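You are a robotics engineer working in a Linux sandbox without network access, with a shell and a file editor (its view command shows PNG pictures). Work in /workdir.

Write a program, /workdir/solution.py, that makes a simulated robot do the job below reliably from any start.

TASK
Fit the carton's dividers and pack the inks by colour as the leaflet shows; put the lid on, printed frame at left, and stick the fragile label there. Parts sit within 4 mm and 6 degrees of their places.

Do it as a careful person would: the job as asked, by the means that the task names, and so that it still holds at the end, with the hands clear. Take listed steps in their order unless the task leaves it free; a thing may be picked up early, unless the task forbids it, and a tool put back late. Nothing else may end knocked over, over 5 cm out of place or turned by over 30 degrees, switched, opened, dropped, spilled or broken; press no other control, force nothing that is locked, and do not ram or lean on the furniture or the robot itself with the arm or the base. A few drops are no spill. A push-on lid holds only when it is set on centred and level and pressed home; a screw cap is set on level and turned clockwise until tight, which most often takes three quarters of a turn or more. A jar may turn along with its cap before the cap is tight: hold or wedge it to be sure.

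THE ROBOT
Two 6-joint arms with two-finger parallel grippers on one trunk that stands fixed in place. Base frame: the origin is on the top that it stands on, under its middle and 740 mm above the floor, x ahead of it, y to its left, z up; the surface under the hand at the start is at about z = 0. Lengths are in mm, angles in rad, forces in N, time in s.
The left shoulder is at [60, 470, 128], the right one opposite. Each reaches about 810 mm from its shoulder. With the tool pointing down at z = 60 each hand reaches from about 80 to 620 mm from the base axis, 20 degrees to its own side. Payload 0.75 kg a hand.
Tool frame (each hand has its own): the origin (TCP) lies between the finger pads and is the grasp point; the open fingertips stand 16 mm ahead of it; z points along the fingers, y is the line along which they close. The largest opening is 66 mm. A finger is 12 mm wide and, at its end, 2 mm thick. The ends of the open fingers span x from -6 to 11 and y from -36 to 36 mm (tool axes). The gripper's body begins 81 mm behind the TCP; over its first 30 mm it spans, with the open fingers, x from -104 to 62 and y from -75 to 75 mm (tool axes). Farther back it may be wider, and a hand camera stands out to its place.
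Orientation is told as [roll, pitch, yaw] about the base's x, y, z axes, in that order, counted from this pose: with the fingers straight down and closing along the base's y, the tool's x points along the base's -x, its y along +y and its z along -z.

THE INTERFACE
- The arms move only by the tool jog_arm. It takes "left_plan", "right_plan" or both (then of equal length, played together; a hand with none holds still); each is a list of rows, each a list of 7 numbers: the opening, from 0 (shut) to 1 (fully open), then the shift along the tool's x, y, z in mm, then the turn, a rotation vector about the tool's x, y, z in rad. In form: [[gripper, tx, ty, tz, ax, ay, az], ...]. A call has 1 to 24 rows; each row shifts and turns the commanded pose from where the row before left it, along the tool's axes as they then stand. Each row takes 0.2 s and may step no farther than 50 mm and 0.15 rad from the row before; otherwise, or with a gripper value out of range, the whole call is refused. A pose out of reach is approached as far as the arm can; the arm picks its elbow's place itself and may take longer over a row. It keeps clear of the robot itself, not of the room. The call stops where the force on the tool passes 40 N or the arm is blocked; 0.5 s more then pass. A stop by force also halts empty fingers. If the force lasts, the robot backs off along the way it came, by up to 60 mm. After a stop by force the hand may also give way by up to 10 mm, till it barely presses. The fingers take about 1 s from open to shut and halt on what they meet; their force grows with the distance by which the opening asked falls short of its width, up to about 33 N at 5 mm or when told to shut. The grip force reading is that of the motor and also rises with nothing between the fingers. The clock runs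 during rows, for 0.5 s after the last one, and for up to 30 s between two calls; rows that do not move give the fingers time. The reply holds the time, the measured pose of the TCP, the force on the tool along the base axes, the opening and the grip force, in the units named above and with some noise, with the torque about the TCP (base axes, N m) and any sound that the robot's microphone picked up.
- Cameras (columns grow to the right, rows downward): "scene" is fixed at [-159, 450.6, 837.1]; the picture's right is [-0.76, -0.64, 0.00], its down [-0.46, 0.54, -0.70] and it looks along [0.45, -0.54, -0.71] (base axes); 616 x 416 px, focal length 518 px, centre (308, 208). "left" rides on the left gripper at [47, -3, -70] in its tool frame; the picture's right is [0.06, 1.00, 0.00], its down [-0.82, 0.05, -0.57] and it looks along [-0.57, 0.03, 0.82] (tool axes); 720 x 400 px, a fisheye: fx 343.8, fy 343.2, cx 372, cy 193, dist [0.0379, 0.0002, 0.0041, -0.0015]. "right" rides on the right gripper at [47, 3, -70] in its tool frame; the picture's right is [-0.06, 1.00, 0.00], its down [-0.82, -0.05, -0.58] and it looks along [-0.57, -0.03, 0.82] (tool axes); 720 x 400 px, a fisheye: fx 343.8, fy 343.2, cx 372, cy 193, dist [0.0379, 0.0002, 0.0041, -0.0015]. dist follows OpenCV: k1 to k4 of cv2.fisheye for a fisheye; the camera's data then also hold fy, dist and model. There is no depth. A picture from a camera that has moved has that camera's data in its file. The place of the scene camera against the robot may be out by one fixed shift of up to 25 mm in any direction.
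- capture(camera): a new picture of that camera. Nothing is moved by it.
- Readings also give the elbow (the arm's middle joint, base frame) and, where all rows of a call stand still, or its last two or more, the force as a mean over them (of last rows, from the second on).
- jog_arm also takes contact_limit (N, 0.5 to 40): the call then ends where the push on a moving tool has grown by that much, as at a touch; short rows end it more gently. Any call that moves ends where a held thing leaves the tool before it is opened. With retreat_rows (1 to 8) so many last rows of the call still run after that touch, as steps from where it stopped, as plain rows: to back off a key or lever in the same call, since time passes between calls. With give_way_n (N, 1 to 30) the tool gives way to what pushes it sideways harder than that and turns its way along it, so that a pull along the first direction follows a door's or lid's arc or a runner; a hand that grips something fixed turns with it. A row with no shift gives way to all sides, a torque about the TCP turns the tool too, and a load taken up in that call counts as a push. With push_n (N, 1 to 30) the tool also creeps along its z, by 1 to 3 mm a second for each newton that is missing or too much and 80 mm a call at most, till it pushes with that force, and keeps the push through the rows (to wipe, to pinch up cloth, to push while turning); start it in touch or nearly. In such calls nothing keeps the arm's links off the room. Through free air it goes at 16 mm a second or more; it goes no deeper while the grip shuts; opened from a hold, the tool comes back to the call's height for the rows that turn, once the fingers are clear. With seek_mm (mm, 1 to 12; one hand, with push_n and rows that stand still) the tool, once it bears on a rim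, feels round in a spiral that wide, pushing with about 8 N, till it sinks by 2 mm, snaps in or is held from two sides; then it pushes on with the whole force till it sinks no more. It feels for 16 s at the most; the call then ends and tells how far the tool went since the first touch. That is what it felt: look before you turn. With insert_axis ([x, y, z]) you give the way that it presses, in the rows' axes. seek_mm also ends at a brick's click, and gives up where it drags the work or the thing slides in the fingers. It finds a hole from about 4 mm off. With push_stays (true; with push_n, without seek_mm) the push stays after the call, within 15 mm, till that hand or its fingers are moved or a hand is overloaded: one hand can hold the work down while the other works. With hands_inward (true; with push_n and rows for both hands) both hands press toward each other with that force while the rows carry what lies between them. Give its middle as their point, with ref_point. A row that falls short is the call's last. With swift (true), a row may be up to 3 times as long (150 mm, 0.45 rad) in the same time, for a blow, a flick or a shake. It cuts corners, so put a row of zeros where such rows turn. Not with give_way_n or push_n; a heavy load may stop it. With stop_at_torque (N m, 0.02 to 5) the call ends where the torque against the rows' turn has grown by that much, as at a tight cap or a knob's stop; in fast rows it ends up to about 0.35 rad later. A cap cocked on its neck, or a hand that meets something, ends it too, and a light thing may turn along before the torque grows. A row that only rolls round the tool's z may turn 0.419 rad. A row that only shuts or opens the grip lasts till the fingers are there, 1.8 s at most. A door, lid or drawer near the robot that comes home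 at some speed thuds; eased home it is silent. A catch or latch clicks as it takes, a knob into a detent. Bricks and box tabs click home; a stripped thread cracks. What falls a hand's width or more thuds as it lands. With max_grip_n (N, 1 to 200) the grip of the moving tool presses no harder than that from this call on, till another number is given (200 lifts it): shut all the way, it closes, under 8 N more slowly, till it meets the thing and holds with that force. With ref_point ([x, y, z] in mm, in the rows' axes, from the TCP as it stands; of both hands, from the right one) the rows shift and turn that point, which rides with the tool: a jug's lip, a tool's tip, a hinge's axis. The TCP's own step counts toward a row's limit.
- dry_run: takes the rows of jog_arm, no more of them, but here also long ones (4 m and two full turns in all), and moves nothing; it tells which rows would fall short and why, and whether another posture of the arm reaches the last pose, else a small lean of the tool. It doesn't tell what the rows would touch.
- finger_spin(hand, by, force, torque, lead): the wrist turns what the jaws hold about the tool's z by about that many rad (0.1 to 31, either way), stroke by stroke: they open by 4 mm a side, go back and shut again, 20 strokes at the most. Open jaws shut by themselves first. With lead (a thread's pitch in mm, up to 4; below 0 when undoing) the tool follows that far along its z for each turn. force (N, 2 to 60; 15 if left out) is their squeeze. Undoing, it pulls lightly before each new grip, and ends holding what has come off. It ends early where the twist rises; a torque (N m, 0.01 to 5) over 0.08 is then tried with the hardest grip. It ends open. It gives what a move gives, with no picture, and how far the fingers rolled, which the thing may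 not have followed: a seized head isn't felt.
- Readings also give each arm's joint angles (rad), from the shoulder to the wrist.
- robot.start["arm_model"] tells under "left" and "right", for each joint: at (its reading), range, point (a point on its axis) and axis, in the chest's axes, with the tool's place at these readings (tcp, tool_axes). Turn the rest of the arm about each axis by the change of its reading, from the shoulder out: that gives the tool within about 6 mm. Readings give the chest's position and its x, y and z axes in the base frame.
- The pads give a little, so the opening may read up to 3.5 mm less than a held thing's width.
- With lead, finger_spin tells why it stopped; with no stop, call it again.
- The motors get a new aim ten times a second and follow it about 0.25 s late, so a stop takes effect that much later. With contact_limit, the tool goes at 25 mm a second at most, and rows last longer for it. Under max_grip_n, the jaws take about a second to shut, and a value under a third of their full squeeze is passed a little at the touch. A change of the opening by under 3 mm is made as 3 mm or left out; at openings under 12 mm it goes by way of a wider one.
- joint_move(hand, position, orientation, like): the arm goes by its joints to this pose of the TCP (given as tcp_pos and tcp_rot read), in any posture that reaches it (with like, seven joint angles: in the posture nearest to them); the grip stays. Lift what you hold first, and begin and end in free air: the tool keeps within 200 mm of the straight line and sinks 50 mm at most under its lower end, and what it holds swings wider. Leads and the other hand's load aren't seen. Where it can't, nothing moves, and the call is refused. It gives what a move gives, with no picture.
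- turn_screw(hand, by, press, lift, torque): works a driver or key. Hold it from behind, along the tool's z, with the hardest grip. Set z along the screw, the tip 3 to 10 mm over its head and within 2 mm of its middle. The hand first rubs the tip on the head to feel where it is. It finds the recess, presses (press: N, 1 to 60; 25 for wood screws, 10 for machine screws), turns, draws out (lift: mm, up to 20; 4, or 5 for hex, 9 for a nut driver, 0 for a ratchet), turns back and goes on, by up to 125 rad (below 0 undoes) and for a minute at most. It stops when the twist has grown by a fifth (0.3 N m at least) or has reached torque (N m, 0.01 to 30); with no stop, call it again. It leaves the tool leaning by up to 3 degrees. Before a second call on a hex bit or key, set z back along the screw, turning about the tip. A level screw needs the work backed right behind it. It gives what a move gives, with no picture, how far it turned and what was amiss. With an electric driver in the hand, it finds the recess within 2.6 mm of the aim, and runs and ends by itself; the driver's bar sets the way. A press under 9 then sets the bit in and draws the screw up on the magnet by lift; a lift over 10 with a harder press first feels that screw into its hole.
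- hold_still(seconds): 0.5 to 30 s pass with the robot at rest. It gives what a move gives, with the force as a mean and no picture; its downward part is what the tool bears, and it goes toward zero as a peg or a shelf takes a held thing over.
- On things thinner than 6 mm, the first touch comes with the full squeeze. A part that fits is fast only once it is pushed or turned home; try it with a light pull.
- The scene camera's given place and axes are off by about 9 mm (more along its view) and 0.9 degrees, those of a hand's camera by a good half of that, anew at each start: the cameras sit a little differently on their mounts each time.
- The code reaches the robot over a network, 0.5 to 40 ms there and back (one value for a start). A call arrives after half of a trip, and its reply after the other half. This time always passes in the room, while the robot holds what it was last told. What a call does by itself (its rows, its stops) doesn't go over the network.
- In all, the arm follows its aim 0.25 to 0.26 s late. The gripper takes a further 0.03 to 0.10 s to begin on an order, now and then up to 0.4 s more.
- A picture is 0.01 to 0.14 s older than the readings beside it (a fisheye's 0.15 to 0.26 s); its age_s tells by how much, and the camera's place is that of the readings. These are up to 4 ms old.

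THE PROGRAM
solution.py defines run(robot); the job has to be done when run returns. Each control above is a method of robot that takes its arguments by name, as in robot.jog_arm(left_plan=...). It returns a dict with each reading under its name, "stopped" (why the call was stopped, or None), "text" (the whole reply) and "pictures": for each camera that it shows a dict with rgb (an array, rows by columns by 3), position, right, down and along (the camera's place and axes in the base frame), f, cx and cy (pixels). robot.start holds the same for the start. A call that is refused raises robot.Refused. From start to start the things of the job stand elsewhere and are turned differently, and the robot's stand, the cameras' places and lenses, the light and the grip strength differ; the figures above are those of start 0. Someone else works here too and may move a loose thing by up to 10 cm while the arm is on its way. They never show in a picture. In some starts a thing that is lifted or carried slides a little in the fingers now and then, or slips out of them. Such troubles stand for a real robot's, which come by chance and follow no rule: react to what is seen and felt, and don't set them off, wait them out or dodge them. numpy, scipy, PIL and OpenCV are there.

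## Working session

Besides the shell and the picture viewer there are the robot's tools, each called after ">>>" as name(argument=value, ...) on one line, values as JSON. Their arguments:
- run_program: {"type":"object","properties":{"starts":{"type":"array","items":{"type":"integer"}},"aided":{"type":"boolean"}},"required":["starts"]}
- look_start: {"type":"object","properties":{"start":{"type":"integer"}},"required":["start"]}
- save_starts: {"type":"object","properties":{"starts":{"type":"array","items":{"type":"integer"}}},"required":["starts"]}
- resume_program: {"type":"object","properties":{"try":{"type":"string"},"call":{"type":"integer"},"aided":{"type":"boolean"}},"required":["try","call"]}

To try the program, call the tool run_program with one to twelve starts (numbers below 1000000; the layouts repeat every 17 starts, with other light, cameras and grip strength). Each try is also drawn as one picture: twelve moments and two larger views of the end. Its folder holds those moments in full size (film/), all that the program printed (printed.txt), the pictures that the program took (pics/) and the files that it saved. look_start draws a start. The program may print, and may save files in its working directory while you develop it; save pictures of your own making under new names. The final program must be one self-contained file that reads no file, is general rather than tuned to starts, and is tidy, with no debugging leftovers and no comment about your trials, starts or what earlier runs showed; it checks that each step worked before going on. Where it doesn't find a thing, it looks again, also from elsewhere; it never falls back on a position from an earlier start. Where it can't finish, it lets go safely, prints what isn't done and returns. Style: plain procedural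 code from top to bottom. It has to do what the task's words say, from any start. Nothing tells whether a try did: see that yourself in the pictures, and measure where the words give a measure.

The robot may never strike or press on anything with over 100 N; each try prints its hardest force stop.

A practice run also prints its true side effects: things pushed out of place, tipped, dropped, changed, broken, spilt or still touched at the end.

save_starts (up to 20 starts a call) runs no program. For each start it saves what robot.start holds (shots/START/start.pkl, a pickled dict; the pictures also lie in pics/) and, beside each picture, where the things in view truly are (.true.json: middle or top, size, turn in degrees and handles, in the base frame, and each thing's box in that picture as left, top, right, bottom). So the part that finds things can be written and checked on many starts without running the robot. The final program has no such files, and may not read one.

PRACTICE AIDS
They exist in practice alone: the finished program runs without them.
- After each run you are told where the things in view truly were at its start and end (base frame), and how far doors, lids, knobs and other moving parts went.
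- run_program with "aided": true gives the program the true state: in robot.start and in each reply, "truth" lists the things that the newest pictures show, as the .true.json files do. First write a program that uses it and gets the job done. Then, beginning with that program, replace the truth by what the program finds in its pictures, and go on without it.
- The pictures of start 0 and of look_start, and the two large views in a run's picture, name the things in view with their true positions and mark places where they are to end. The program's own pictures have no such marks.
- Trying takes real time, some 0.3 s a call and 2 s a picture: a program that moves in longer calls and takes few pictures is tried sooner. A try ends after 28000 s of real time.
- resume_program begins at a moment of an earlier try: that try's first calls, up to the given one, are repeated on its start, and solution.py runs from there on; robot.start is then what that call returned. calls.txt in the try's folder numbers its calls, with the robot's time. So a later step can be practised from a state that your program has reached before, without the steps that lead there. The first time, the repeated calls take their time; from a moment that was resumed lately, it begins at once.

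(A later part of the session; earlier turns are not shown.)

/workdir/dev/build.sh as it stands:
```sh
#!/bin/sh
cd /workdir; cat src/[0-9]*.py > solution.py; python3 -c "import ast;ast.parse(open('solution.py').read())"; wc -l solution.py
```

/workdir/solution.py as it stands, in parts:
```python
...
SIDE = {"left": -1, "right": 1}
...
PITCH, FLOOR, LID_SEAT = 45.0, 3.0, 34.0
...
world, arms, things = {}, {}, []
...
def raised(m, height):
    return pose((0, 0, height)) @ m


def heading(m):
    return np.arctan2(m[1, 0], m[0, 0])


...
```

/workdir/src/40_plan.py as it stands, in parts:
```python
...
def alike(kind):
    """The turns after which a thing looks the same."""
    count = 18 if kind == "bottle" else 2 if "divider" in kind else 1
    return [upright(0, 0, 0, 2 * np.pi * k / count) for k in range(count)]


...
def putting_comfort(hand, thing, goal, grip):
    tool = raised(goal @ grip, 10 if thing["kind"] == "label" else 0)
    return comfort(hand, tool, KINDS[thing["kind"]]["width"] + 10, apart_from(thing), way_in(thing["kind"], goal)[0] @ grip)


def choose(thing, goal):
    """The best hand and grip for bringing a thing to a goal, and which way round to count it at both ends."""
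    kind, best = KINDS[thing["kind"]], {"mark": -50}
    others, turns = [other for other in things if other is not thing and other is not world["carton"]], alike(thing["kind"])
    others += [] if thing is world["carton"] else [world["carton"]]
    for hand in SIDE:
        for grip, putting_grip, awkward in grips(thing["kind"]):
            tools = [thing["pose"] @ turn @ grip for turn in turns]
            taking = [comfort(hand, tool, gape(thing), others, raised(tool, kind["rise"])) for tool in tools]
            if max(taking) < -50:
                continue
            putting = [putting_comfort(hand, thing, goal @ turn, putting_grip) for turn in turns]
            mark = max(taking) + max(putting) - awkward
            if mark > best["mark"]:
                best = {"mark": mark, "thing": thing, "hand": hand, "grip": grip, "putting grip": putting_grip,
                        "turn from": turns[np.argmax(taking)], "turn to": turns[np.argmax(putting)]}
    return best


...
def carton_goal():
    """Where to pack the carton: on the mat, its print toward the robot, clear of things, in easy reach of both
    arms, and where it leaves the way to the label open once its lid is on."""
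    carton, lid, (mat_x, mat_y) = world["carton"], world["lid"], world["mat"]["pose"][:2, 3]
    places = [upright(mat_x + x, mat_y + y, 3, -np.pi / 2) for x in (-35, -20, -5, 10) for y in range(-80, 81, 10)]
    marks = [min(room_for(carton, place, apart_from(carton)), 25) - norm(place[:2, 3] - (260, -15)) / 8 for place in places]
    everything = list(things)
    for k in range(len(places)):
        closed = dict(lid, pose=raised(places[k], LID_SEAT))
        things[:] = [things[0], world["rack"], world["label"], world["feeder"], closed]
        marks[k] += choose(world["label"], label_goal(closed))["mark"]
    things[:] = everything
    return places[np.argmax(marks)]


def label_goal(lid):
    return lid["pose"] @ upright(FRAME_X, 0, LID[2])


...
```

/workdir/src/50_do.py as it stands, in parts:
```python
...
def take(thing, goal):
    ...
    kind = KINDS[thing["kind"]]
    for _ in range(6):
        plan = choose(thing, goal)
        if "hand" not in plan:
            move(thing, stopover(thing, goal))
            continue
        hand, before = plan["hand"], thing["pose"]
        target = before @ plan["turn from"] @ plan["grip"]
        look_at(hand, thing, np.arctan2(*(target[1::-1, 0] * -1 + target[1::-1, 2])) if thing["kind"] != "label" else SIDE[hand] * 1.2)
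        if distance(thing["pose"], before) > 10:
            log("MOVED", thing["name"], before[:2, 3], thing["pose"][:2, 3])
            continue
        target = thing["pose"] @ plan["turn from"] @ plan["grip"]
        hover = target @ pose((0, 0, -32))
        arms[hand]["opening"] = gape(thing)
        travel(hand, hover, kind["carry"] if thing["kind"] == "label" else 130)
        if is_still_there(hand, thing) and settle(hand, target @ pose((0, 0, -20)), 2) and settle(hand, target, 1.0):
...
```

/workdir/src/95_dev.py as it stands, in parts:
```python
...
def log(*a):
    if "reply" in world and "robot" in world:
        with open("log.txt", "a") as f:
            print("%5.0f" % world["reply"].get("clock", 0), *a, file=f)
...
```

```bash
cd /workdir; python3 - <<'E'
def sub(f,a,b):
    s=open(f).read(); assert s.count(a)==1,(f,a,s.count(a)); open(f,'w').write(s.replace(a,b))
sub('src/40_plan.py','10 if thing["kind"] == "label" else 0','5 if thing["kind"] == "label" else 0')
sub('src/40_plan.py','''    for k in range(len(places)):
        closed = dict(lid, pose=raised(places[k], LID_SEAT))
        things[:] = [things[0], world["rack"], world["label"], world["feeder"], closed]
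        marks[k] += choose(world["label"], label_goal(closed))["mark"]
''','''    for k, place in enumerate(places):
        closed = dict(lid, pose=raised(place, LID_SEAT))
        things[:] = [things[0], world["rack"], world["label"], world["feeder"]]
        marks[k] += max(choose(lid, closed["pose"])["mark"], -10) / 3
        things.append(closed)
        marks[k] += choose(world["label"], label_goal(closed))["mark"]
''')
sub('src/40_plan.py','''    others, turns = [other for other in things if other is not thing and other is not world["carton"]], alike(thing["kind"])
    others += [] if thing is world["carton"] else [world["carton"]]
''','''    others, turns = [other for other in things if other is not thing], alike(thing["kind"])
''')
sub('src/50_do.py','''np.arctan2(*(target[1::-1, 0] * -1 + target[1::-1, 2])) if thing["kind"] != "label" else SIDE[hand] * 1.2)''','''SIDE[hand] * 1.2 if thing["kind"] == "label" else heading(target) + np.pi)''')
E
timeout 550 python3 dev/u6.py 0 4 5 6 7 14 15 16; sh dev/build.sh; python3 -m pyflakes solution.py 2>&1 | head
```

```text
0 [265.  55.] 3s r24/0.0 l21/0.0 l16/0.0 l16/0.0 l18/0.0 | rrrlrrrr r16/0.4 | l14/0.3 r5/1.4 az 2.59
4 [265. -25.] 3s r24/0.0 l21/0.0 l13/0.0 l16/0.0 l18/0.0 | rrrlrlrr l21/0.2 | l21/0.3 l4/1.4 az 0.30
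5 [ 265. -115.] 3s r24/0.0 l17/0.3 r-5/0.6 r5/0.3 l15/0.0 | rrrrrrrr r23/0.0 | NONE l15/0.8 [ 140. -190.] 0s r23/0.0 l3/1.4 az 0.30
6 [265.  55.] 3s r24/0.0 l21/0.0 l16/0.0 l16/0.0 l18/0.0 | rllrrrrl r15/0.6 | l24/0.0 r4/1.4 az 2.59
7 [260. -25.] 3s l23/0.0 l21/0.0 l13/0.0 l16/0.0 l18/0.0 | rrrrrrrr r21/0.2 | l21/0.3 l3/1.4 az 0.30
14 [265.  75.] 3s l23/0.0 l21/0.0 l16/0.0 l16/0.0 l18/0.0 | rrlrrlrl r15/0.6 | l23/0.0 r3/1.4 az 2.59
15 [265.  55.] 3s l23/0.0 l21/0.0 l16/0.0 l16/0.0 l18/0.0 | rrrlrrll r18/0.4 | l24/0.0 r3/1.4 az 2.59
16 [245.  35.] 3s l23/0.0 l21/0.0 l16/0.0 l16/0.0 l18/0.0 | rrrrrrrl r18/0.4 | l24/0.0 r5/1.4 az 2.59
1258 solution.py
python3.13: No module named pyflakes
```

>>> run_program(starts=[5,7], aided=true)

```text
start 5: the program ran to its end; ended at 829 s after 544 calls; force stops 0; side effects: none; picture: runs/017_start5/film.png
truly, at the start (base frame, mm): shallow carton middle [285.0, -36.0, 31.0], turned -94.0 degrees; long divider middle [372.0, 135.0, 29.0], turned -90.0 degrees; short divider middle [334.0, 135.0, 29.0], turned -90.0 degrees; short divider middle [296.0, 135.0, 29.0], turned -90.0 degrees; short divider middle [258.0, 135.0, 29.0], turned -90.0 degrees; red ink bottle middle [320.0, -397.0, 39.0], turned 129.0 degrees; yellow ink bottle middle [228.0, -474.0, 39.0], turned -99.0 degrees; green ink bottle middle [173.0, -291.0, 39.0], turned 2.0 degrees; blue ink bottle middle [152.0, -125.0, 39.0], turned -22.0 degrees; green ink bottle middle [392.0, -420.0, 39.0], turned -50.0 degrees; blue ink bottle middle [475.0, -439.0, 39.0], turned 38.0 degrees; red ink bottle middle [470.0, -537.0, 39.0], turned 118.0 degrees; yellow ink bottle middle [436.0, -196.0, 39.0], turned 171.0 degrees; carton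 lid middle [543.0, 136.0, 38.0], turned 158.0 degrees; fragile label middle [428.0, -73.0, 75.0], turned -89.0 degrees; corner post middle [515.0, 438.0, 50.0], turned -90.0 degrees
truly, at the end (base frame, mm): shallow carton middle [273.0, -106.0, 30.0], turned -90.0 degrees; carton lid middle [273.0, -106.0, 74.0], turned -89.0 degrees; fragile label middle [271.0, -40.0, 88.0], turned -90.0 degrees; desk clock middle [295.0, 372.0, 38.0], turned -180.0 degrees; foam corner middle [415.0, 463.0, 15.0], turned -90.0 degrees; drying capsule middle [415.0, 375.0, 12.0], turned -90.0 degrees; corner post middle [515.0, 438.0, 50.0], turned -90.0 degrees; corner post middle [515.0, 372.0, 50.0], turned -90.0 degrees; corner post middle [515.0, 504.0, 50.0], turned -90.0 degrees

start 7: the program ran to its end; ended at 767 s after 517 calls; force stops 0; side effects: none; picture: runs/017_start7/film.png
truly, at the start (base frame, mm): shallow carton middle [293.0, 54.0, 31.0], turned 96.0 degrees; long divider middle [322.0, 285.0, 29.0], turned -90.0 degrees; short divider middle [284.0, 285.0, 29.0], turned -90.0 degrees; short divider middle [246.0, 285.0, 29.0], turned -90.0 degrees; short divider middle [208.0, 285.0, 29.0], turned -90.0 degrees; red ink bottle middle [476.0, -159.0, 39.0], turned 92.0 degrees; yellow ink bottle middle [249.0, -156.0, 39.0], turned -64.0 degrees; green ink bottle middle [337.0, -148.0, 39.0], turned -175.0 degrees; blue ink bottle middle [369.0, -388.0, 39.0], turned 50.0 degrees; green ink bottle middle [140.0, 16.0, 39.0], turned 142.0 degrees; blue ink bottle middle [151.0, -151.0, 39.0], turned 87.0 degrees; red ink bottle middle [249.0, -343.0, 39.0], turned 15.0 degrees; yellow ink bottle middle [405.0, -276.0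, 39.0], turned 150.0 degrees; carton lid middle [488.0, 373.0, 38.0], turned 27.0 degrees; fragile label middle [400.0, 10.0, 75.0], turned -90.0 degrees; label feeder middle [446.0, 10.0, 38.0], turned -90.0 degrees
truly, at the end (base frame, mm): shallow carton middle [252.0, -13.0, 30.0], turned -90.0 degrees; carton lid middle [251.0, -13.0, 74.0], turned -89.0 degrees; fragile label middle [251.0, 54.0, 88.0], turned -89.0 degrees; desk clock middle [245.0, 522.0, 38.0], turned -180.0 degrees; drying capsule middle [365.0, 525.0, 12.0], turned -90.0 degrees; corner post middle [465.0, 522.0, 50.0], turned -90.0 degrees; foam corner middle [365.0, 613.0, 15.0], turned -90.0 degrees
```

```bash
cd /workdir; cut -c1-130 runs/017_start5/log.txt | awk 'NR<62 || NR>150'
```

```text
   81 survey [[14], [0, 9], [12], [5], [9, 3, 0, 1], [6, 9], [9, 5], [12, 7]] -5.0 7.0
   81 CHECK survey
  107       refresh carton ['1.00'] moved 0.3
  109       hover carton ('1.00 0.48', array([-0.5, -0.2, -0.1]))
  114 take carton right mark 24 lean 0.0 2.2 [-0.1 -0.  -0.1]
  124    lower e0 [-1.  -1.7 -1.1] end [-0.   1.9  6. ] height -1.0
  129       refresh carton ['1.00'] moved 2.5
  129     done true-est [0. 0. 0.] yaw 0 tilt 0 | carton [-0.8 -1.8  0.5]
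  140       refresh carton ['1.00'] moved 0.3
  143       refresh long divider ['1.00'] moved 0.3
  146       hover long divider ('0.98 0.65', array([-4.2,  0.7,  0. ]))
  152 take long divider left mark 17 lean 0.3 2.1 [-1.  0. -1.]
  160       refresh carton ['0.80', '0.80'] moved 0.9
  160       in hand 0.83 [ 0.  -0.3 -1.9  0.   0.2  0.4]
  160     before true-est [ 0.4  0.2 -1.6] yaw 0 tilt 11 | carton [-0.7 -2.2  0.5]
  160     over true-est [0.8 0.7 0.2] yaw 0 tilt 11 | carton [-0.7 -2.2  0.5]
  176    lower e0 [-0.7 -0.3 -2. ] end [ 0.1 -0.1  6.8] height -0.2
  182       refresh carton ['1.00'] moved 1.7
  182     done true-est [0.  0.  0.5] yaw 0 tilt 0 | carton [-0.5 -2.6  0.5]
  182       seated 0.72 [-0.3 -0.2  0.1  0.1 -0.6 -0. ]
  190       refresh carton ['1.00'] moved 0.7
  193       refresh short divider ['1.00'] moved 0.4
  195       hover short divider ('1.00 1.00', array([ 0.8, -0.3,  0.1]))
  203 take short divider right mark -5 lean 0.6 1.8 [0.3 0.  0.3]
  214       refresh carton ['0.98'] moved 0.4
  214       in hand 0.71 [ 1.9  0.   2.4  0.1 -0.2  0.2]
  214     before true-est [-0.8  0.1  2.2] yaw -0 tilt 12 | carton [-0.8 -1.9  0.5]
  214     over true-est [ 0.5  0.2 -0.5] yaw -1 tilt 12 | carton [-0.8 -1.9  0.5]
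  228    lower e0 [ 0.  -0.1 -0.1] end [ 0.3  1.  11.5] height 4.4
  234       refresh carton ['1.00'] moved 1.0
  234     done true-est [-0.1  1.   0.5] yaw -1 tilt 0 | carton [-0.3 -1.5  0.5]
  234       seated 0.65 [-1.   0.1 -2.9  0.2 -0.3 -0.7]
  244       refresh short divider ['0.98'] moved 0.6
  246       hover short divider ('0.96 1.00', array([ 3.1, -0.8,  0. ]))
  250 take short divider right mark 5 lean 0.3 1.9 [ 0.5 -0.   0.5]
  262       refresh carton ['0.88'] moved 0.3
  262       in hand 0.86 [ 1.1 -0.1 -1.1  0.1 -0.2  0.3]
  262     before true-est [-0.8 -0.5 -0.9] yaw -0 tilt 11 | carton [-0.3 -1.5  0.5]
  262     over true-est [ 0.5 -0.6  0. ] yaw -0 tilt 11 | carton [-0.3 -1.5  0.5]
  273    lower e0 [-0.3  0.3  0. ] end [1.3 0.5 7.3] height 0.3
  278       refresh carton ['0.99'] moved 2.5
  278     done true-est [-1.   0.   0.5] yaw -0 tilt 0 | carton [-0.7 -2.2  0.5]
  278       seated 0.65 [ 0.4 -0.1  1.6  0.3  0.1 -0.6]
  288       refresh carton ['1.00'] moved 0.1
  290       refresh short divider ['1.00'] moved 0.4
  292       hover short divider ('1.00 1.00', array([0.2, 0.2, 0.1]))
  296 take short divider left mark 15 lean 0.0 1.8 [-0.6 -0.  -0.7]
  305       refresh carton ['0.95'] moved 1.0
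  305       in hand 0.80 [ 1.2  0.  -0.6  0.  -0.1 -0. ]
  305     before true-est [ 0.7 -0.1  0.8] yaw 1 tilt 12 | carton [-0.7 -2.1  0.5]
  305     over true-est [-0.6 -0.1  1.2] yaw 1 tilt 12 | carton [-0.7 -2.1  0.5]
  319    lower e0 [-0.4  0.4 -1.5] end [-0.1 -0.4  6.4] height -0.6
  326       refresh carton ['0.99'] moved 0.7
  326     done true-est [-0.3  0.   0.5] yaw 0 tilt 0 | carton [-0.3 -2.5  0.5]
  326       seated 0.76 [-0.6 -0.7  1.3  0.2 -0.7  0.1]
  326 CHECK dividers
  334       refresh carton ['1.00'] moved 0.5
  337       refresh yellow ink ['1.00'] moved 0.1
  339       hover yellow ink ('0.90 1.00', array([-0.4,  0.5,  0.1]))
  343 take yellow ink right mark 23 lean 0.0 21.9 [-0.4  0.   0.3]
  352       refresh carton ['0.96'] moved 0.1
  735       hover label ('1.00 1.00', array([1.6, 0.1, 0.1]))
  738 take label left mark -0 lean 1.4 0.2 [ 0.6 -0.   0.2]
  740     lifted true-est [-1.8  1.   2.6] yaw 0 tilt 11 | carton [-0.4 -1.4 -0.5]
  746       refresh lid ['0.77', '0.77'] moved 0.9
  748     down true-est [-0.5 -2.1 10.1] yaw -2 tilt 23 | carton [-0.4 -1.4 -0.5]
  748    pin gap 15.463235500267743
  754    pin [0.4 1.3 3.4]
  823       refresh lid ['0.96'] moved 4.1
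  823     done true-est [-0.8 -0.2  1.5] yaw -1 tilt 0 | carton [-0.7 -1.8 -0.5]
  823       seated 0.97 [-0.3 -0.5 -0.4 -0.2 -0.2 -0.8]
  829 T shallow carton [273.0, -106.0, 30.0] -90.0 0
  829 T carton lid [273.0, -106.0, 74.0] -89.0 0
  829 T fragile label [271.0, -40.0, 88.0] -90.0 0
```

View /workdir/runs/017_start5/film.png

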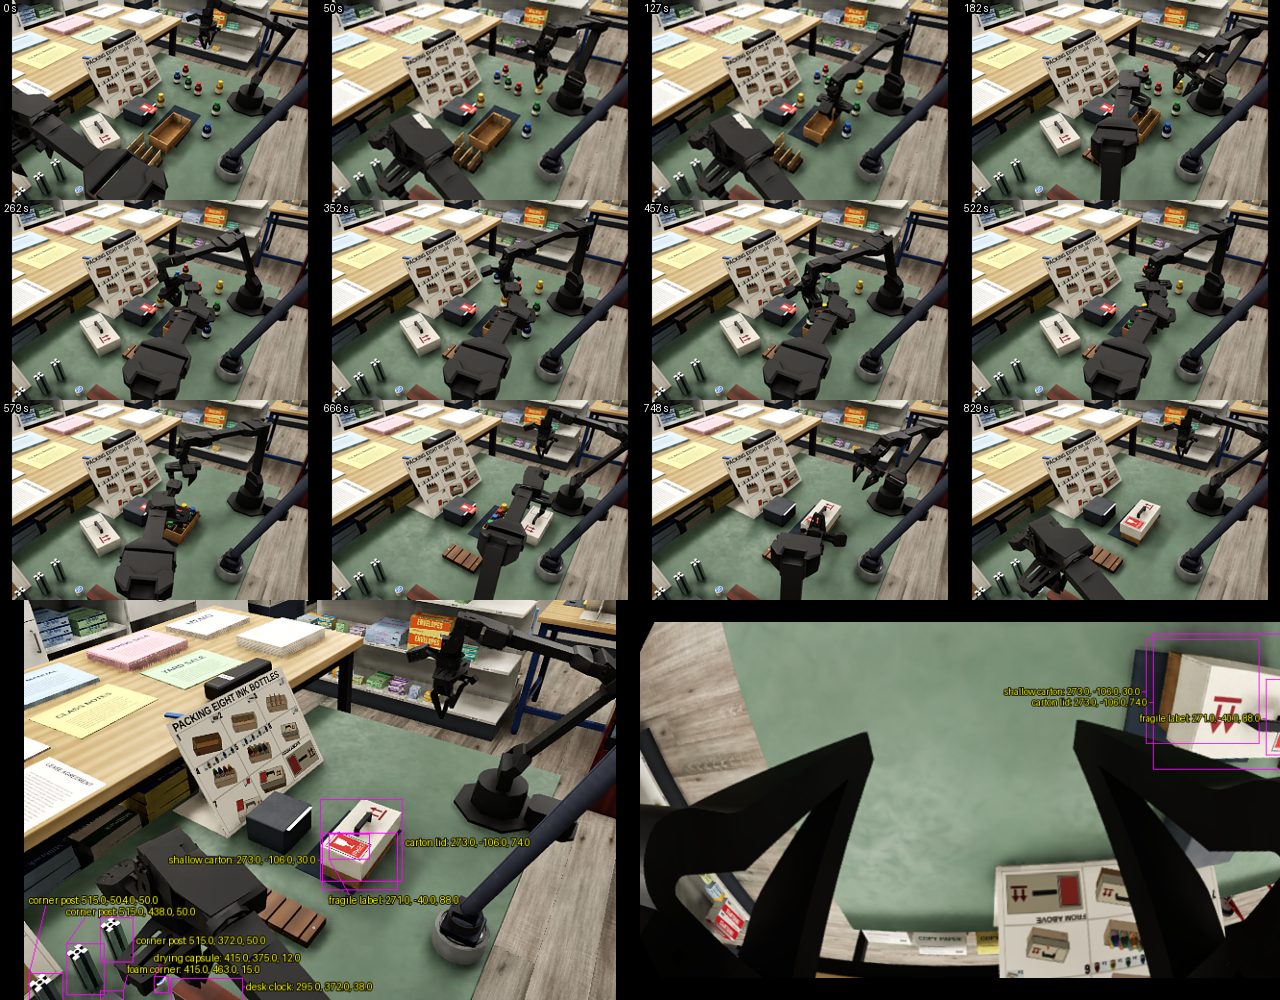

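```bash
cd /workdir; cat > dev/sum.py <<'E'
import sys,glob,re,numpy as np
for d in sorted(glob.glob(f'/workdir/runs/{sys.argv[1]}_start*'),key=lambda d:int(d.split('start')[1])):
    try: L=open(d+'/log.txt').read().split('\n')
    except: print(d,'no log');continue
    ev=[];cur='';worst=0;q={}
    num=lambda s:[float(x) for x in re.findall(r'-?\d+\.?\d*',s)]
    for l in L:
        t,b=l[:5].strip(),l[6:].strip()
        if b.startswith('take'): cur=' '.join(b.split()[1:3]).replace(' left','').replace(' right','')
        if re.match('BLOCKED|MOVED|RETAKE|SLIPPED|STUCK|STOP|LYING|UNSEAT|NOTE',b): ev.append(t+':'+b[:int(sys.argv[2]) if sys.argv[2:] else 60])
        if b.startswith('done true'):
            v=num(b.split('|')[0])
            if max(map(abs,v[:3]))>2.6 or abs(v[3])>3 or v[4]>2: ev.append(t+':OFF %s %s'%(cur,v))
        if b.startswith('lower'):
            v=num(b.split('height')[1])[0]
            if 4<v<15: ev.append(t+':h %s %.0f'%(cur[:5],v))
        if b.startswith('in hand'):
            v=num(b)
            if len(v)<4 or v[0]<.6 or max(map(abs,v[1:4]))>4: ev.append(t+':inhand %s %s'%(cur[:5],v[:4]))
        if b.startswith('refresh'):
            v=max(num(b.split('moved')[0]))
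            if v<.66: ev.append(t+':q %s'%b[8:])
    T={l[8:].split(' [')[0]:num(l[8:]) for l in L if l[6:8]=='T '}
    e=''
    if 'carton lid' in T and 'fragile label' in T:
        a,b=T['carton lid'],T['fragile label'];y=np.radians(a[3]);r=np.array([[np.cos(y),np.sin(y)],[-np.sin(y),np.cos(y)]])@(np.array(b[:2])-a[:2])
        e='label %.1f %.1f z%.0f yaw %.0f lid z%.0f t%.0f'%(r[0]+66.2,r[1],b[2],b[3]-a[3],a[2],a[4])
    print(d.split('/')[-1],L[-2][:5].strip()+'s',e,'|','; '.join(ev))
E
python3 dev/sum.py 017; grep -h "lid\|lower" runs/017_start7/log.txt | cut -c1-120 | tail -24; grep -h "seated" runs/017_start*/log.txt | cut -c14-70 | paste - - | head -14; du -sh runs/017_start5
```

```text
017_start5 829s label 0.2 -0.8 z88 yaw -1 lid z74 t0 | 228:h short 4; 536:OFF green ink [3.1, 1.9, 1.5, 0.0, 0.0]
017_start7 767s label -0.8 1.2 z88 yaw 0 lid z74 t0 | 214:q carton ['0.63', '0.20'] moved 0.6; 306:BLOCKED short divider; 645:inhand lid [0.44, -0.8, -0.4, 3.1]
  135    lower e0 [ 1.2 -2.7  3.1] end [-0.3 -1.3  6. ] height -1.1
  183    lower e0 [-0.  -0.7 -0.7] end [ 1.1 -0.7  8.3] height 1.3
  229    lower e0 [0.1 0.3 3. ] end [-1.  -1.5  9.1] height 2.2
  267    lower e0 [1.6 0.9 2. ] end [-1.3 -1.8  9.3] height 2.3
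  306    lower e0 [-0.3  0.3 -0.2] end [-1.4 -2.6 17. ] height 22.9
  322    lower e0 [-0.4 -0.2 -0.7] end [-0.8 -0.7  8.2] height 1.2
  368    lower e0 [ 0.1 -0.2 -1.4] end [ 0.9 -0.3  6.9] height -0.1
  395    lower e0 [0.1 0.5 0.9] end [1.5 0.6 6.6] height -0.4
  424    lower e0 [-0.7 -0.6  0. ] end [0.9 1.7 6.4] height -0.7
  462    lower e0 [-0.7  0.6 -3. ] end [0.6 0.4 8.1] height 1.1
  492    lower e0 [ 0.7 -0.1  1. ] end [0.4 0.4 8.8] height 1.8
  527    lower e0 [ 0.2 -0.4  0.9] end [0.1 0.5 6.1] height -0.9
  566    lower e0 [-0.  -0.3  1. ] end [0.5 0.7 6.1] height -0.9
  604    lower e0 [ 0.2 -0.2 -0.2] end [0.6 1.5 8.1] height 1.1
  628       refresh lid ['0.92'] moved 0.7
  630       hover lid ('0.88 0.51', array([-1.4,  0.1, -0.1]))
  634 take lid left mark 23 lean 0.0 11.1 [ 0.7  0.  -0.6]
  654    lower e0 [1.3 0.9 3.3] end [-0.2 -1.4  5.6] height -1.4
  660       refresh lid ['0.90'] moved 1.0
  660 CHECK lid
  683       refresh lid ['0.78', '0.77'] moved 1.3
  761       refresh lid ['0.95'] moved 3.9
  767 T carton lid [251.0, -13.0, 74.0] -89.0 0
eated 0.72 [-0.3 -0.2  0.1  0.1 -0.6 -0. ]	eated 0.65 [-1.   0.1 -2.9  0.2 -0.3 -0.7]
eated 0.65 [ 0.4 -0.1  1.6  0.3  0.1 -0.6]	eated 0.76 [-0.6 -0.7  1.3  0.2 -0.7  0.1]
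eated 1.00 [ 0.2  0.1  0.7 -0.   0.   0. ]	eated 1.00 [ 0.4 -0.   1.  -0.1  0.3  0. ]
eated 0.93 [ 0.5 -0.1  1.2 -0.2  0.5 -0. ]	eated 1.00 [ 0.6 -0.  -0.5  0.2  0.5  0. ]
eated 0.93 [ 0.7  0.4 -0.1 -0.1  0.4  0. ]	eated 1.00 [ 0.5 -1.5 -0.7  1.   0.4 -0. ]
eated 1.00 [ 0.  -1.1  1.2  0.6 -0.1  0. ]	eated 1.00 [ 0.5 -0.5  1.1  0.5  0.3 -0. ]
eated 0.93 [-0.   0.3 -0.4  0.2 -0.   0. ]	eated 0.97 [-0.3 -0.5 -0.4 -0.2 -0.2 -0.8]
eated 0.72 [-0.   0.9  0.1 -0.1  0.1 -0. ]	eated 0.73 [-0.8 -0.1 -1.8  1.2 -0.4  1. ]
eated 0.65 [ 1.8 -0.7  8.5  0.5  0.4 -0.4]	eated 0.72 [ 0.3 -0.5  1.   0.3  0.5 -0.8]
eated 1.00 [-0.1 -0.6  1.7  0.5 -0.1  0. ]	eated 1.00 [ 0.3 -0.5  2.5  0.2  0.3 -0. ]
eated 0.93 [ 0.8  0.3  0.8 -0.3  0.7 -0. ]	eated 1.00 [ 0.5  0.   0.5 -0.2  0.4  0. ]
eated 1.00 [-0.  -0.7 -0.5  0.3  0.   0. ]	eated 1.00 [ 0.7 -0.1  0.1  0.   0.6  0. ]
eated 1.00 [-0.2 -0.7  0.5  0.1 -0.2 -0. ]	eated 1.00 [ 0.6 -0.2  2.6  0.   0.5  0. ]
eated 0.92 [-0.1 -0.1 -1.3 -0.   0.1 -0. ]	eated 0.94 [-0.3  0.1  1.7  0.1 -0.5  0.7]
140M	runs/017_start5
```

>>> run_program(starts=[17,18,19,20,21,23,25,26,28,30], aided=true)

```text
start 17: the program crashed; ended at 760 s after 532 calls; force stops 0; side effects: ink lid is still touched; picture: runs/018_start17/film.png
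truly, at the start (base frame, mm): shallow carton middle [272.0, -87.0, 31.0], turned -169.0 degrees; long divider middle [372.0, 235.0, 29.0], turned -90.0 degrees; short divider middle [334.0, 235.0, 29.0], turned -90.0 degrees; short divider middle [296.0, 235.0, 29.0], turned -90.0 degrees; short divider middle [258.0, 235.0, 29.0], turned -90.0 degrees; red ink bottle middle [299.0, -437.0, 39.0], turned 81.0 degrees; yellow ink bottle middle [173.0, -299.0, 39.0], turned -73.0 degrees; green ink bottle middle [92.0, -43.0, 39.0], turned 1.0 degrees; blue ink bottle middle [489.0, -151.0, 39.0], turned -26.0 degrees; green ink bottle middle [281.0, -265.0, 39.0], turned 112.0 degrees; blue ink bottle middle [388.0, -255.0, 39.0], turned 129.0 degrees; red ink bottle middle [225.0, -364.0, 39.0], turned -95.0 degrees; yellow ink bottle middle [494.0, -350.0, 39.0], turned -168.0 degrees; carton lid middle [585.0, 292.0, 38.0], turned -162.0 degrees; fragile label middle [442.0, -12.0, 75.0], turned -86.0 degrees; label feeder middle [488.0, -9.0, 38.0], turned -86.0 degrees
truly, at the end (base frame, mm): shallow carton middle [265.0, 41.0, 30.0], turned -97.0 degrees; carton lid middle [265.0, 40.0, 74.0], turned -97.0 degrees; fragile label middle [418.0, -10.0, 42.0], turned -76.0 degrees; label feeder middle [488.0, -9.0, 38.0], turned -86.0 degrees; desk clock middle [295.0, 472.0, 38.0], turned -180.0 degrees; leaflet middle [669.0, -20.0, 133.0], turned -90.0 degrees; drying capsule middle [415.0, 475.0, 12.0], turned -90.0 degrees; corner post middle [515.0, 472.0, 50.0], turned -90.0 degrees
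Traceback (most recent call last):
  File "solution.py", line 1202, in run
    pack()
    ~~~~^^
  File "solution.py", line 1190, in pack
    stick_label()
    ~~~~~~~~~~~^^
  File "solution.py", line 1142, in stick_label
    slide(hand, pose(50 * back + 50 * UP) @ tool)
    ~~~~~^^^^^^^^^^^^^^^^^^^^^^^^^^^^^^^^^^^^^^^^
  File "solution.py", line 255, in slide
    return follow(hand, straight(tool_now(hand), target, step), **options)
  File "solution.py", line 250, in follow
    return drive(hand, path[1:] + path[-1:], **options)
  File "solution.py", line 223, in drive
    world["reply"] = world["robot"].jog_arm(**{hand + "_plan": rows[first:first + 24]}, **options)
                     ~~~~~~~~~~~~~~~~~~~~~~^^^^^^^^^^^^^^^^^^^^^^^^^^^^^^^^^^^^^^^^^^^^^^^^^^^^^^^
Refused: row 1 steps farther than a row can; nothing moved

start 18: the program ran to its end; ended at 787 s after 523 calls; force stops 0; side effects: none; picture: runs/018_start18/film.png
truly, at the start (base frame, mm): shallow carton middle [291.0, -7.0, 31.0], turned 85.0 degrees; long divider middle [372.0, 235.0, 29.0], turned -90.0 degrees; short divider middle [334.0, 235.0, 29.0], turned -90.0 degrees; short divider middle [296.0, 235.0, 29.0], turned -90.0 degrees; short divider middle [258.0, 235.0, 29.0], turned -90.0 degrees; red ink bottle middle [402.0, -421.0, 39.0], turned -113.0 degrees; yellow ink bottle middle [274.0, -386.0, 39.0], turned 161.0 degrees; green ink bottle middle [151.0, -188.0, 39.0], turned 105.0 degrees; blue ink bottle middle [214.0, -279.0, 39.0], turned 89.0 degrees; green ink bottle middle [152.0, -29.0, 39.0], turned 0.0 degrees; blue ink bottle middle [185.0, -106.0, 39.0], turned 136.0 degrees; red ink bottle middle [280.0, -236.0, 39.0], turned 72.0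 degrees; yellow ink bottle middle [485.0, -241.0, 39.0], turned 177.0 degrees; carton lid middle [515.0, 334.0, 38.0], turned 109.0 degrees; fragile label middle [434.0, 69.0, 75.0], turned -110.0 degrees; label feeder middle [477.0, 54.0, 38.0], turned -110.0 degrees
truly, at the end (base frame, mm): shallow carton middle [280.0, -3.0, 30.0], turned -90.0 degrees; carton lid middle [280.0, -4.0, 74.0], turned -90.0 degrees; fragile label middle [280.0, 65.0, 88.0], turned -91.0 degrees; desk clock middle [295.0, 472.0, 38.0], turned -180.0 degrees; foam corner middle [285.0, 563.0, 15.0], turned -90.0 degrees; drying capsule middle [415.0, 475.0, 12.0], turned -90.0 degrees; foam corner middle [415.0, 563.0, 15.0], turned -90.0 degrees; foam corner middle [285.0, 655.0, 15.0], turned -90.0 degrees; corner post middle [515.0, 472.0, 50.0], turned -90.0 degrees; corner post middle [515.0, 538.0, 50.0], turned -90.0 degrees; foam corner middle [415.0, 655.0, 15.0], turned -90.0 degrees; corner post middle [515.0, 604.0, 50.0], turned -90.0 degrees; corner post middle [515.0, 670.0, 50.0], turned -90.0 degrees

start 19: the program ran to its end; ended at 361 s after 255 calls; force stops 0; side effects: ink carton is still touched; picture: runs/018_start19/film.png
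truly, at the start (base frame, mm): shallow carton middle [307.0, -188.0, 31.0], turned -165.0 degrees; long divider middle [372.0, 135.0, 29.0], turned -90.0 degrees; short divider middle [334.0, 135.0, 29.0], turned -90.0 degrees; short divider middle [296.0, 135.0, 29.0], turned -90.0 degrees; short divider middle [258.0, 135.0, 29.0], turned -90.0 degrees; red ink bottle middle [288.0, -421.0, 39.0], turned -151.0 degrees; yellow ink bottle middle [246.0, -500.0, 39.0], turned -158.0 degrees; green ink bottle middle [359.0, -421.0, 39.0], turned -98.0 degrees; blue ink bottle middle [506.0, -436.0, 39.0], turned 61.0 degrees; green ink bottle middle [507.0, -237.0, 39.0], turned 24.0 degrees; blue ink bottle middle [324.0, -343.0, 39.0], turned 92.0 degrees; red ink bottle middle [129.0, -315.0, 39.0], turned -104.0 degrees; yellow ink bottle middle [148.0, -130.0, 39.0], turned 62.0 degrees; carton lid middle [586.0, 238.0, 38.0], turned -29.0 degrees; fragile label middle [448.0, -121.0, 75.0], turned -89.0 degrees; corner post middle [515.0, 438.0, 50.0], turned -90.0 degrees
truly, at the end (base frame, mm): shallow carton middle [256.0, -517.0, 234.0], turned -89.0 degrees; long divider middle [257.0, -518.0, 233.0], turned -89.0 degrees; short divider middle [316.0, 134.0, 31.0], turned -90.0 degrees; short divider middle [295.0, 135.0, 29.0], turned -90.0 degrees; short divider middle [258.0, 135.0, 29.0], turned -90.0 degrees; red ink bottle middle [288.0, -421.0, 39.0], turned -151.0 degrees; yellow ink bottle middle [246.0, -500.0, 39.0], turned -158.0 degrees; green ink bottle middle [359.0, -421.0, 39.0], turned -98.0 degrees; blue ink bottle middle [506.0, -436.0, 39.0], turned 61.0 degrees; green ink bottle middle [507.0, -237.0, 39.0], turned 24.0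 degrees; blue ink bottle middle [324.0, -343.0, 39.0], turned 92.0 degrees; red ink bottle middle [129.0, -315.0, 39.0], turned -104.0 degrees; yellow ink bottle middle [148.0, -130.0, 39.0], turned 62.0 degrees; carton lid middle [586.0, 238.0, 38.0], turned -29.0 degrees; fragile label middle [448.0, -121.0, 75.0], turned -89.0 degrees; desk clock middle [295.0, 372.0, 38.0], turned -180.0 degrees
Not done: lost sight of the carton

start 20: the program ran to its end; ended at 830 s after 543 calls; force stops 0; side effects: none; picture: runs/018_start20/film.png
truly, at the start (base frame, mm): shallow carton middle [293.0, -61.0, 31.0], turned -90.0 degrees; long divider middle [372.0, 185.0, 29.0], turned -90.0 degrees; short divider middle [334.0, 185.0, 29.0], turned -90.0 degrees; short divider middle [296.0, 185.0, 29.0], turned -90.0 degrees; short divider middle [258.0, 185.0, 29.0], turned -90.0 degrees; yellow ink bottle middle [264.0, -238.0, 39.0], turned -87.0 degrees; green ink bottle middle [133.0, 11.0, 39.0], turned 43.0 degrees; blue ink bottle middle [497.0, -251.0, 39.0], turned -14.0 degrees; green ink bottle middle [431.0, 12.0, 39.0], turned 167.0 degrees; blue ink bottle middle [127.0, -90.0, 39.0], turned 119.0 degrees; red ink bottle middle [270.0, -521.0, 39.0], turned -148.0 degrees; yellow ink bottle middle [333.0, -339.0, 39.0], turned -23.0 degrees; carton lid middle [555.0, 230.0, 38.0], turned -98.0 degrees; fragile label middle [444.0, -133.0, 75.0], turned -82.0 degrees; label feeder middle [490.0, -127.0, 38.0], turned -82.0 degrees; leaflet middle [668.0, -113.0, 133.0], turned -90.0 degrees
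truly, at the end (base frame, mm): shallow carton middle [272.0, -25.0, 30.0], turned -90.0 degrees; carton lid middle [272.0, -25.0, 74.0], turned -89.0 degrees; fragile label middle [271.0, 38.0, 88.0], turned -87.0 degrees; desk clock middle [295.0, 422.0, 38.0], turned -180.0 degrees; corner post middle [515.0, 422.0, 50.0], turned -90.0 degrees; corner post middle [515.0, 488.0, 50.0], turned -90.0 degrees

start 21: the program ran to its end; ended at 776 s after 535 calls; force stops 0; side effects: none; picture: runs/018_start21/film.png
truly, at the start (base frame, mm): shallow carton middle [284.0, 28.0, 31.0], turned -165.0 degrees; long divider middle [372.0, 285.0, 29.0], turned -90.0 degrees; short divider middle [334.0, 285.0, 29.0], turned -90.0 degrees; short divider middle [296.0, 285.0, 29.0], turned -90.0 degrees; short divider middle [258.0, 285.0, 29.0], turned -90.0 degrees; red ink bottle middle [388.0, -250.0, 39.0], turned -117.0 degrees; yellow ink bottle middle [287.0, -161.0, 39.0], turned 123.0 degrees; green ink bottle middle [119.0, -17.0, 39.0], turned -29.0 degrees; blue ink bottle middle [450.0, -134.0, 39.0], turned 81.0 degrees; green ink bottle middle [477.0, 132.0, 39.0], turned -70.0 degrees; blue ink bottle middle [171.0, -109.0, 39.0], turned -1.0 degrees; red ink bottle middle [207.0, -270.0, 39.0], turned -163.0 degrees; yellow ink bottle middle [300.0, -368.0, 39.0], turned -92.0 degrees; carton lid middle [467.0, 335.0, 38.0], turned -91.0 degrees; fragile label middle [430.0, 12.0, 75.0], turned -92.0 degrees; label feeder middle [476.0, 10.0, 38.0], turned -92.0 degrees
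truly, at the end (base frame, mm): shallow carton middle [264.0, -25.0, 30.0], turned -89.0 degrees; carton lid middle [264.0, -23.0, 74.0], turned -89.0 degrees; fragile label middle [264.0, 44.0, 88.0], turned -89.0 degrees; desk clock middle [295.0, 522.0, 38.0], turned -180.0 degrees; foam corner middle [285.0, 613.0, 15.0], turned -90.0 degrees; drying capsule middle [415.0, 525.0, 12.0], turned -90.0 degrees; foam corner middle [415.0, 613.0, 15.0], turned -90.0 degrees; corner post middle [515.0, 522.0, 50.0], turned -90.0 degrees; foam corner middle [285.0, 705.0, 15.0], turned -90.0 degrees; corner post middle [515.0, 588.0, 50.0], turned -90.0 degrees; foam corner middle [415.0, 705.0, 15.0], turned -90.0 degrees; corner post middle [515.0, 654.0, 50.0], turned -90.0 degrees

start 23: the program ran to its end; ended at 849 s after 613 calls; force stops 0; side effects: none; picture: runs/018_start23/film.png
truly, at the start (base frame, mm): shallow carton middle [303.0, 29.0, 31.0], turned -89.0 degrees; long divider middle [372.0, 285.0, 29.0], turned -90.0 degrees; short divider middle [334.0, 285.0, 29.0], turned -90.0 degrees; short divider middle [296.0, 285.0, 29.0], turned -90.0 degrees; short divider middle [258.0, 285.0, 29.0], turned -90.0 degrees; red ink bottle middle [99.0, -68.0, 39.0], turned 129.0 degrees; yellow ink bottle middle [335.0, -409.0, 39.0], turned -72.0 degrees; green ink bottle middle [125.0, -341.0, 39.0], turned 16.0 degrees; blue ink bottle middle [154.0, -150.0, 39.0], turned 163.0 degrees; green ink bottle middle [290.0, -185.0, 39.0], turned 127.0 degrees; blue ink bottle middle [477.0, -235.0, 39.0], turned 21.0 degrees; red ink bottle middle [179.0, -89.0, 39.0], turned 7.0 degrees; yellow ink bottle middle [372.0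, -202.0, 39.0], turned 105.0 degrees; carton lid middle [467.0, 272.0, 38.0], turned -87.0 degrees; fragile label middle [430.0, -6.0, 75.0], turned -86.0 degrees; label feeder middle [476.0, -2.0, 38.0], turned -86.0 degrees
truly, at the end (base frame, mm): shallow carton middle [271.0, 49.0, 30.0], turned -90.0 degrees; carton lid middle [270.0, 49.0, 74.0], turned -90.0 degrees; fragile label middle [268.0, 114.0, 88.0], turned -87.0 degrees; desk clock middle [295.0, 522.0, 38.0], turned -180.0 degrees; foam corner middle [285.0, 613.0, 15.0], turned -90.0 degrees; drying capsule middle [415.0, 525.0, 12.0], turned -90.0 degrees; foam corner middle [415.0, 613.0, 15.0], turned -90.0 degrees; corner post middle [515.0, 522.0, 50.0], turned -90.0 degrees; foam corner middle [285.0, 705.0, 15.0], turned -90.0 degrees; corner post middle [515.0, 588.0, 50.0], turned -90.0 degrees; foam corner middle [415.0, 705.0, 15.0], turned -90.0 degrees; corner post middle [515.0, 654.0, 50.0], turned -90.0 degrees

start 25: the program ran to its end; ended at 820 s after 584 calls; force stops 0; side effects: none; picture: runs/018_start25/film.png
truly, at the start (base frame, mm): shallow carton middle [303.0, 21.0, 31.0], turned -93.0 degrees; long divider middle [372.0, 285.0, 29.0], turned -90.0 degrees; short divider middle [334.0, 285.0, 29.0], turned -90.0 degrees; short divider middle [296.0, 285.0, 29.0], turned -90.0 degrees; short divider middle [258.0, 285.0, 29.0], turned -90.0 degrees; red ink bottle middle [427.0, -388.0, 39.0], turned 113.0 degrees; yellow ink bottle middle [421.0, -217.0, 39.0], turned -74.0 degrees; green ink bottle middle [448.0, -101.0, 39.0], turned -96.0 degrees; blue ink bottle middle [261.0, -225.0, 39.0], turned -86.0 degrees; green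 ink bottle middle [181.0, -46.0, 39.0], turned -97.0 degrees; blue ink bottle middle [249.0, -153.0, 39.0], turned -124.0 degrees; red ink bottle middle [379.0, -149.0, 39.0], turned -81.0 degrees; yellow ink bottle middle [285.0, -294.0, 39.0], turned 75.0 degrees; carton lid middle [466.0, 302.0, 38.0], turned -98.0 degrees; fragile label middle [415.0, 11.0, 75.0], turned -92.0 degrees; label feeder middle [461.0, 10.0, 38.0], turned -92.0 degrees
truly, at the end (base frame, mm): shallow carton middle [263.0, -22.0, 30.0], turned -91.0 degrees; carton lid middle [264.0, -22.0, 74.0], turned -91.0 degrees; fragile label middle [265.0, 46.0, 88.0], turned -92.0 degrees; desk clock middle [295.0, 522.0, 38.0], turned -180.0 degrees; foam corner middle [285.0, 613.0, 15.0], turned -90.0 degrees; drying capsule middle [415.0, 525.0, 12.0], turned -90.0 degrees; foam corner middle [415.0, 613.0, 15.0], turned -90.0 degrees; corner post middle [515.0, 522.0, 50.0], turned -90.0 degrees; foam corner middle [285.0, 705.0, 15.0], turned -90.0 degrees; corner post middle [515.0, 588.0, 50.0], turned -90.0 degrees; foam corner middle [415.0, 705.0, 15.0], turned -90.0 degrees; corner post middle [515.0, 654.0, 50.0], turned -90.0 degrees

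start 26: the program ran to its end; ended at 762 s after 523 calls; force stops 0; side effects: none; picture: runs/018_start26/film.png
truly, at the start (base frame, mm): shallow carton middle [290.0, -32.0, 31.0], turned -26.0 degrees; long divider middle [372.0, 285.0, 29.0], turned -90.0 degrees; short divider middle [334.0, 285.0, 29.0], turned -90.0 degrees; short divider middle [296.0, 285.0, 29.0], turned -90.0 degrees; short divider middle [258.0, 285.0, 29.0], turned -90.0 degrees; red ink bottle middle [491.0, -172.0, 39.0], turned -180.0 degrees; yellow ink bottle middle [339.0, -301.0, 39.0], turned -70.0 degrees; green ink bottle middle [263.0, -419.0, 39.0], turned 125.0 degrees; blue ink bottle middle [554.0, -221.0, 39.0], turned -5.0 degrees; green ink bottle middle [424.0, -166.0, 39.0], turned -168.0 degrees; blue ink bottle middle [190.0, -345.0, 39.0], turned -33.0 degrees; red ink bottle middle [358.0, -383.0, 39.0], turned -117.0 degrees; yellow ink bottle middle [90.0, -181.0, 39.0], turned -16.0 degrees; carton lid middle [569.0, 391.0, 38.0], turned -13.0 degrees; fragile label middle [443.0, 48.0, 75.0], turned -95.0 degrees; label feeder middle [489.0, 44.0, 38.0], turned -95.0 degrees
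truly, at the end (base frame, mm): shallow carton middle [263.0, -21.0, 30.0], turned -87.0 degrees; carton lid middle [263.0, -22.0, 74.0], turned -87.0 degrees; fragile label middle [398.0, 53.0, 2.0], turned -96.0 degrees; desk clock middle [295.0, 522.0, 38.0], turned -180.0 degrees; foam corner middle [285.0, 613.0, 15.0], turned -90.0 degrees; drying capsule middle [415.0, 525.0, 12.0], turned -90.0 degrees; foam corner middle [415.0, 613.0, 15.0], turned -90.0 degrees; corner post middle [515.0, 522.0, 50.0], turned -90.0 degrees; foam corner middle [285.0, 705.0, 15.0], turned -90.0 degrees; corner post middle [515.0, 588.0, 50.0], turned -90.0 degrees; foam corner middle [415.0, 705.0, 15.0], turned -90.0 degrees; corner post middle [515.0, 654.0, 50.0], turned -90.0 degrees

start 28: the program ran to its end; ended at 761 s after 523 calls; force stops 0; side effects: none; picture: runs/018_start28/film.png
truly, at the start (base frame, mm): shallow carton middle [316.0, -68.0, 31.0], turned -43.0 degrees; long divider middle [372.0, 235.0, 29.0], turned -90.0 degrees; short divider middle [334.0, 235.0, 29.0], turned -90.0 degrees; short divider middle [296.0, 235.0, 29.0], turned -90.0 degrees; short divider middle [258.0, 235.0, 29.0], turned -90.0 degrees; red ink bottle middle [479.0, -177.0, 39.0], turned -48.0 degrees; yellow ink bottle middle [158.0, -178.0, 39.0], turned -62.0 degrees; green ink bottle middle [247.0, -230.0, 39.0], turned -30.0 degrees; blue ink bottle middle [443.0, -329.0, 39.0], turned 63.0 degrees; green ink bottle middle [503.0, -261.0, 39.0], turned 30.0 degrees; blue ink bottle middle [339.0, -290.0, 39.0], turned 82.0 degrees; red ink bottle middle [179.0, -333.0, 39.0], turned 117.0 degrees; yellow ink bottle middle [262.0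, -470.0, 39.0], turned 24.0 degrees; carton lid middle [472.0, 246.0, 38.0], turned 100.0 degrees; fragile label middle [450.0, -40.0, 75.0], turned -90.0 degrees; corner post middle [515.0, 472.0, 50.0], turned -90.0 degrees
truly, at the end (base frame, mm): shallow carton middle [272.0, 37.0, 30.0], turned -90.0 degrees; carton lid middle [273.0, 37.0, 74.0], turned -90.0 degrees; fragile label middle [450.0, -40.0, 75.0], turned -90.0 degrees; desk clock middle [295.0, 472.0, 38.0], turned -180.0 degrees; foam corner middle [285.0, 563.0, 15.0], turned -90.0 degrees; drying capsule middle [415.0, 475.0, 12.0], turned -90.0 degrees; foam corner middle [415.0, 563.0, 15.0], turned -90.0 degrees; foam corner middle [285.0, 655.0, 15.0], turned -90.0 degrees; corner post middle [515.0, 472.0, 50.0], turned -90.0 degrees; corner post middle [515.0, 538.0, 50.0], turned -90.0 degrees; foam corner middle [415.0, 655.0, 15.0], turned -90.0 degrees; corner post middle [515.0, 604.0, 50.0], turned -90.0 degrees; corner post middle [515.0, 670.0, 50.0], turned -90.0 degrees

start 30: the program ran to its end; ended at 566 s after 385 calls; force stops 0; side effects: none; picture: runs/018_start30/film.png
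truly, at the start (base frame, mm): shallow carton middle [343.0, -127.0, 31.0], turned 92.0 degrees; long divider middle [372.0, 135.0, 29.0], turned -90.0 degrees; short divider middle [334.0, 135.0, 29.0], turned -90.0 degrees; short divider middle [296.0, 135.0, 29.0], turned -90.0 degrees; short divider middle [258.0, 135.0, 29.0], turned -90.0 degrees; red ink bottle middle [258.0, -385.0, 39.0], turned 129.0 degrees; yellow ink bottle middle [174.0, -323.0, 39.0], turned 137.0 degrees; green ink bottle middle [102.0, -345.0, 39.0], turned 96.0 degrees; blue ink bottle middle [362.0, -389.0, 39.0], turned -156.0 degrees; green ink bottle middle [251.0, -552.0, 39.0], turned -77.0 degrees; blue ink bottle middle [481.0, -381.0, 39.0], turned -168.0 degrees; red ink bottle middle [450.0, -120.0, 39.0], turned 35.0 degrees; yellow ink bottle middle [157.0, -96.0, 39.0], turned 80.0 degrees; carton lid middle [569.0, 191.0, 38.0], turned -165.0 degrees; fragile label middle [443.0, -251.0, 75.0], turned -87.0 degrees; foam corner middle [415.0, 463.0, 15.0], turned -90.0 degrees
truly, at the end (base frame, mm): shallow carton middle [265.0, -52.0, 30.0], turned -89.0 degrees; long divider middle [265.0, -51.0, 30.0], turned -89.0 degrees; short divider middle [266.0, -97.0, 30.0], turned 3.0 degrees; short divider middle [265.0, -52.0, 30.0], turned 0.0 degrees; short divider middle [264.0, -6.0, 30.0], turned 0.0 degrees; red ink bottle middle [258.0, -385.0, 39.0], turned 129.0 degrees; yellow ink bottle middle [288.0, -120.0, 46.0], turned 114.0 degrees; green ink bottle middle [248.0, -65.0, 71.0], turned -28.0 degrees; blue ink bottle middle [289.0, -29.0, 46.0], turned -122.0 degrees; green ink bottle middle [287.0, 18.0, 46.0], turned -3.0 degrees; blue ink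 bottle middle [242.0, -121.0, 46.0], turned -152.0 degrees; red ink bottle middle [287.0, -73.0, 46.0], turned 46.0 degrees; yellow ink bottle middle [157.0, -96.0, 39.0], turned 80.0 degrees; carton lid middle [569.0, 191.0, 38.0], turned -165.0 degrees; fragile label middle [443.0, -251.0, 75.0], turned -87.0 degrees; desk clock middle [295.0, 372.0, 38.0], turned -180.0 degrees
Not done: lost sight of the green ink
```

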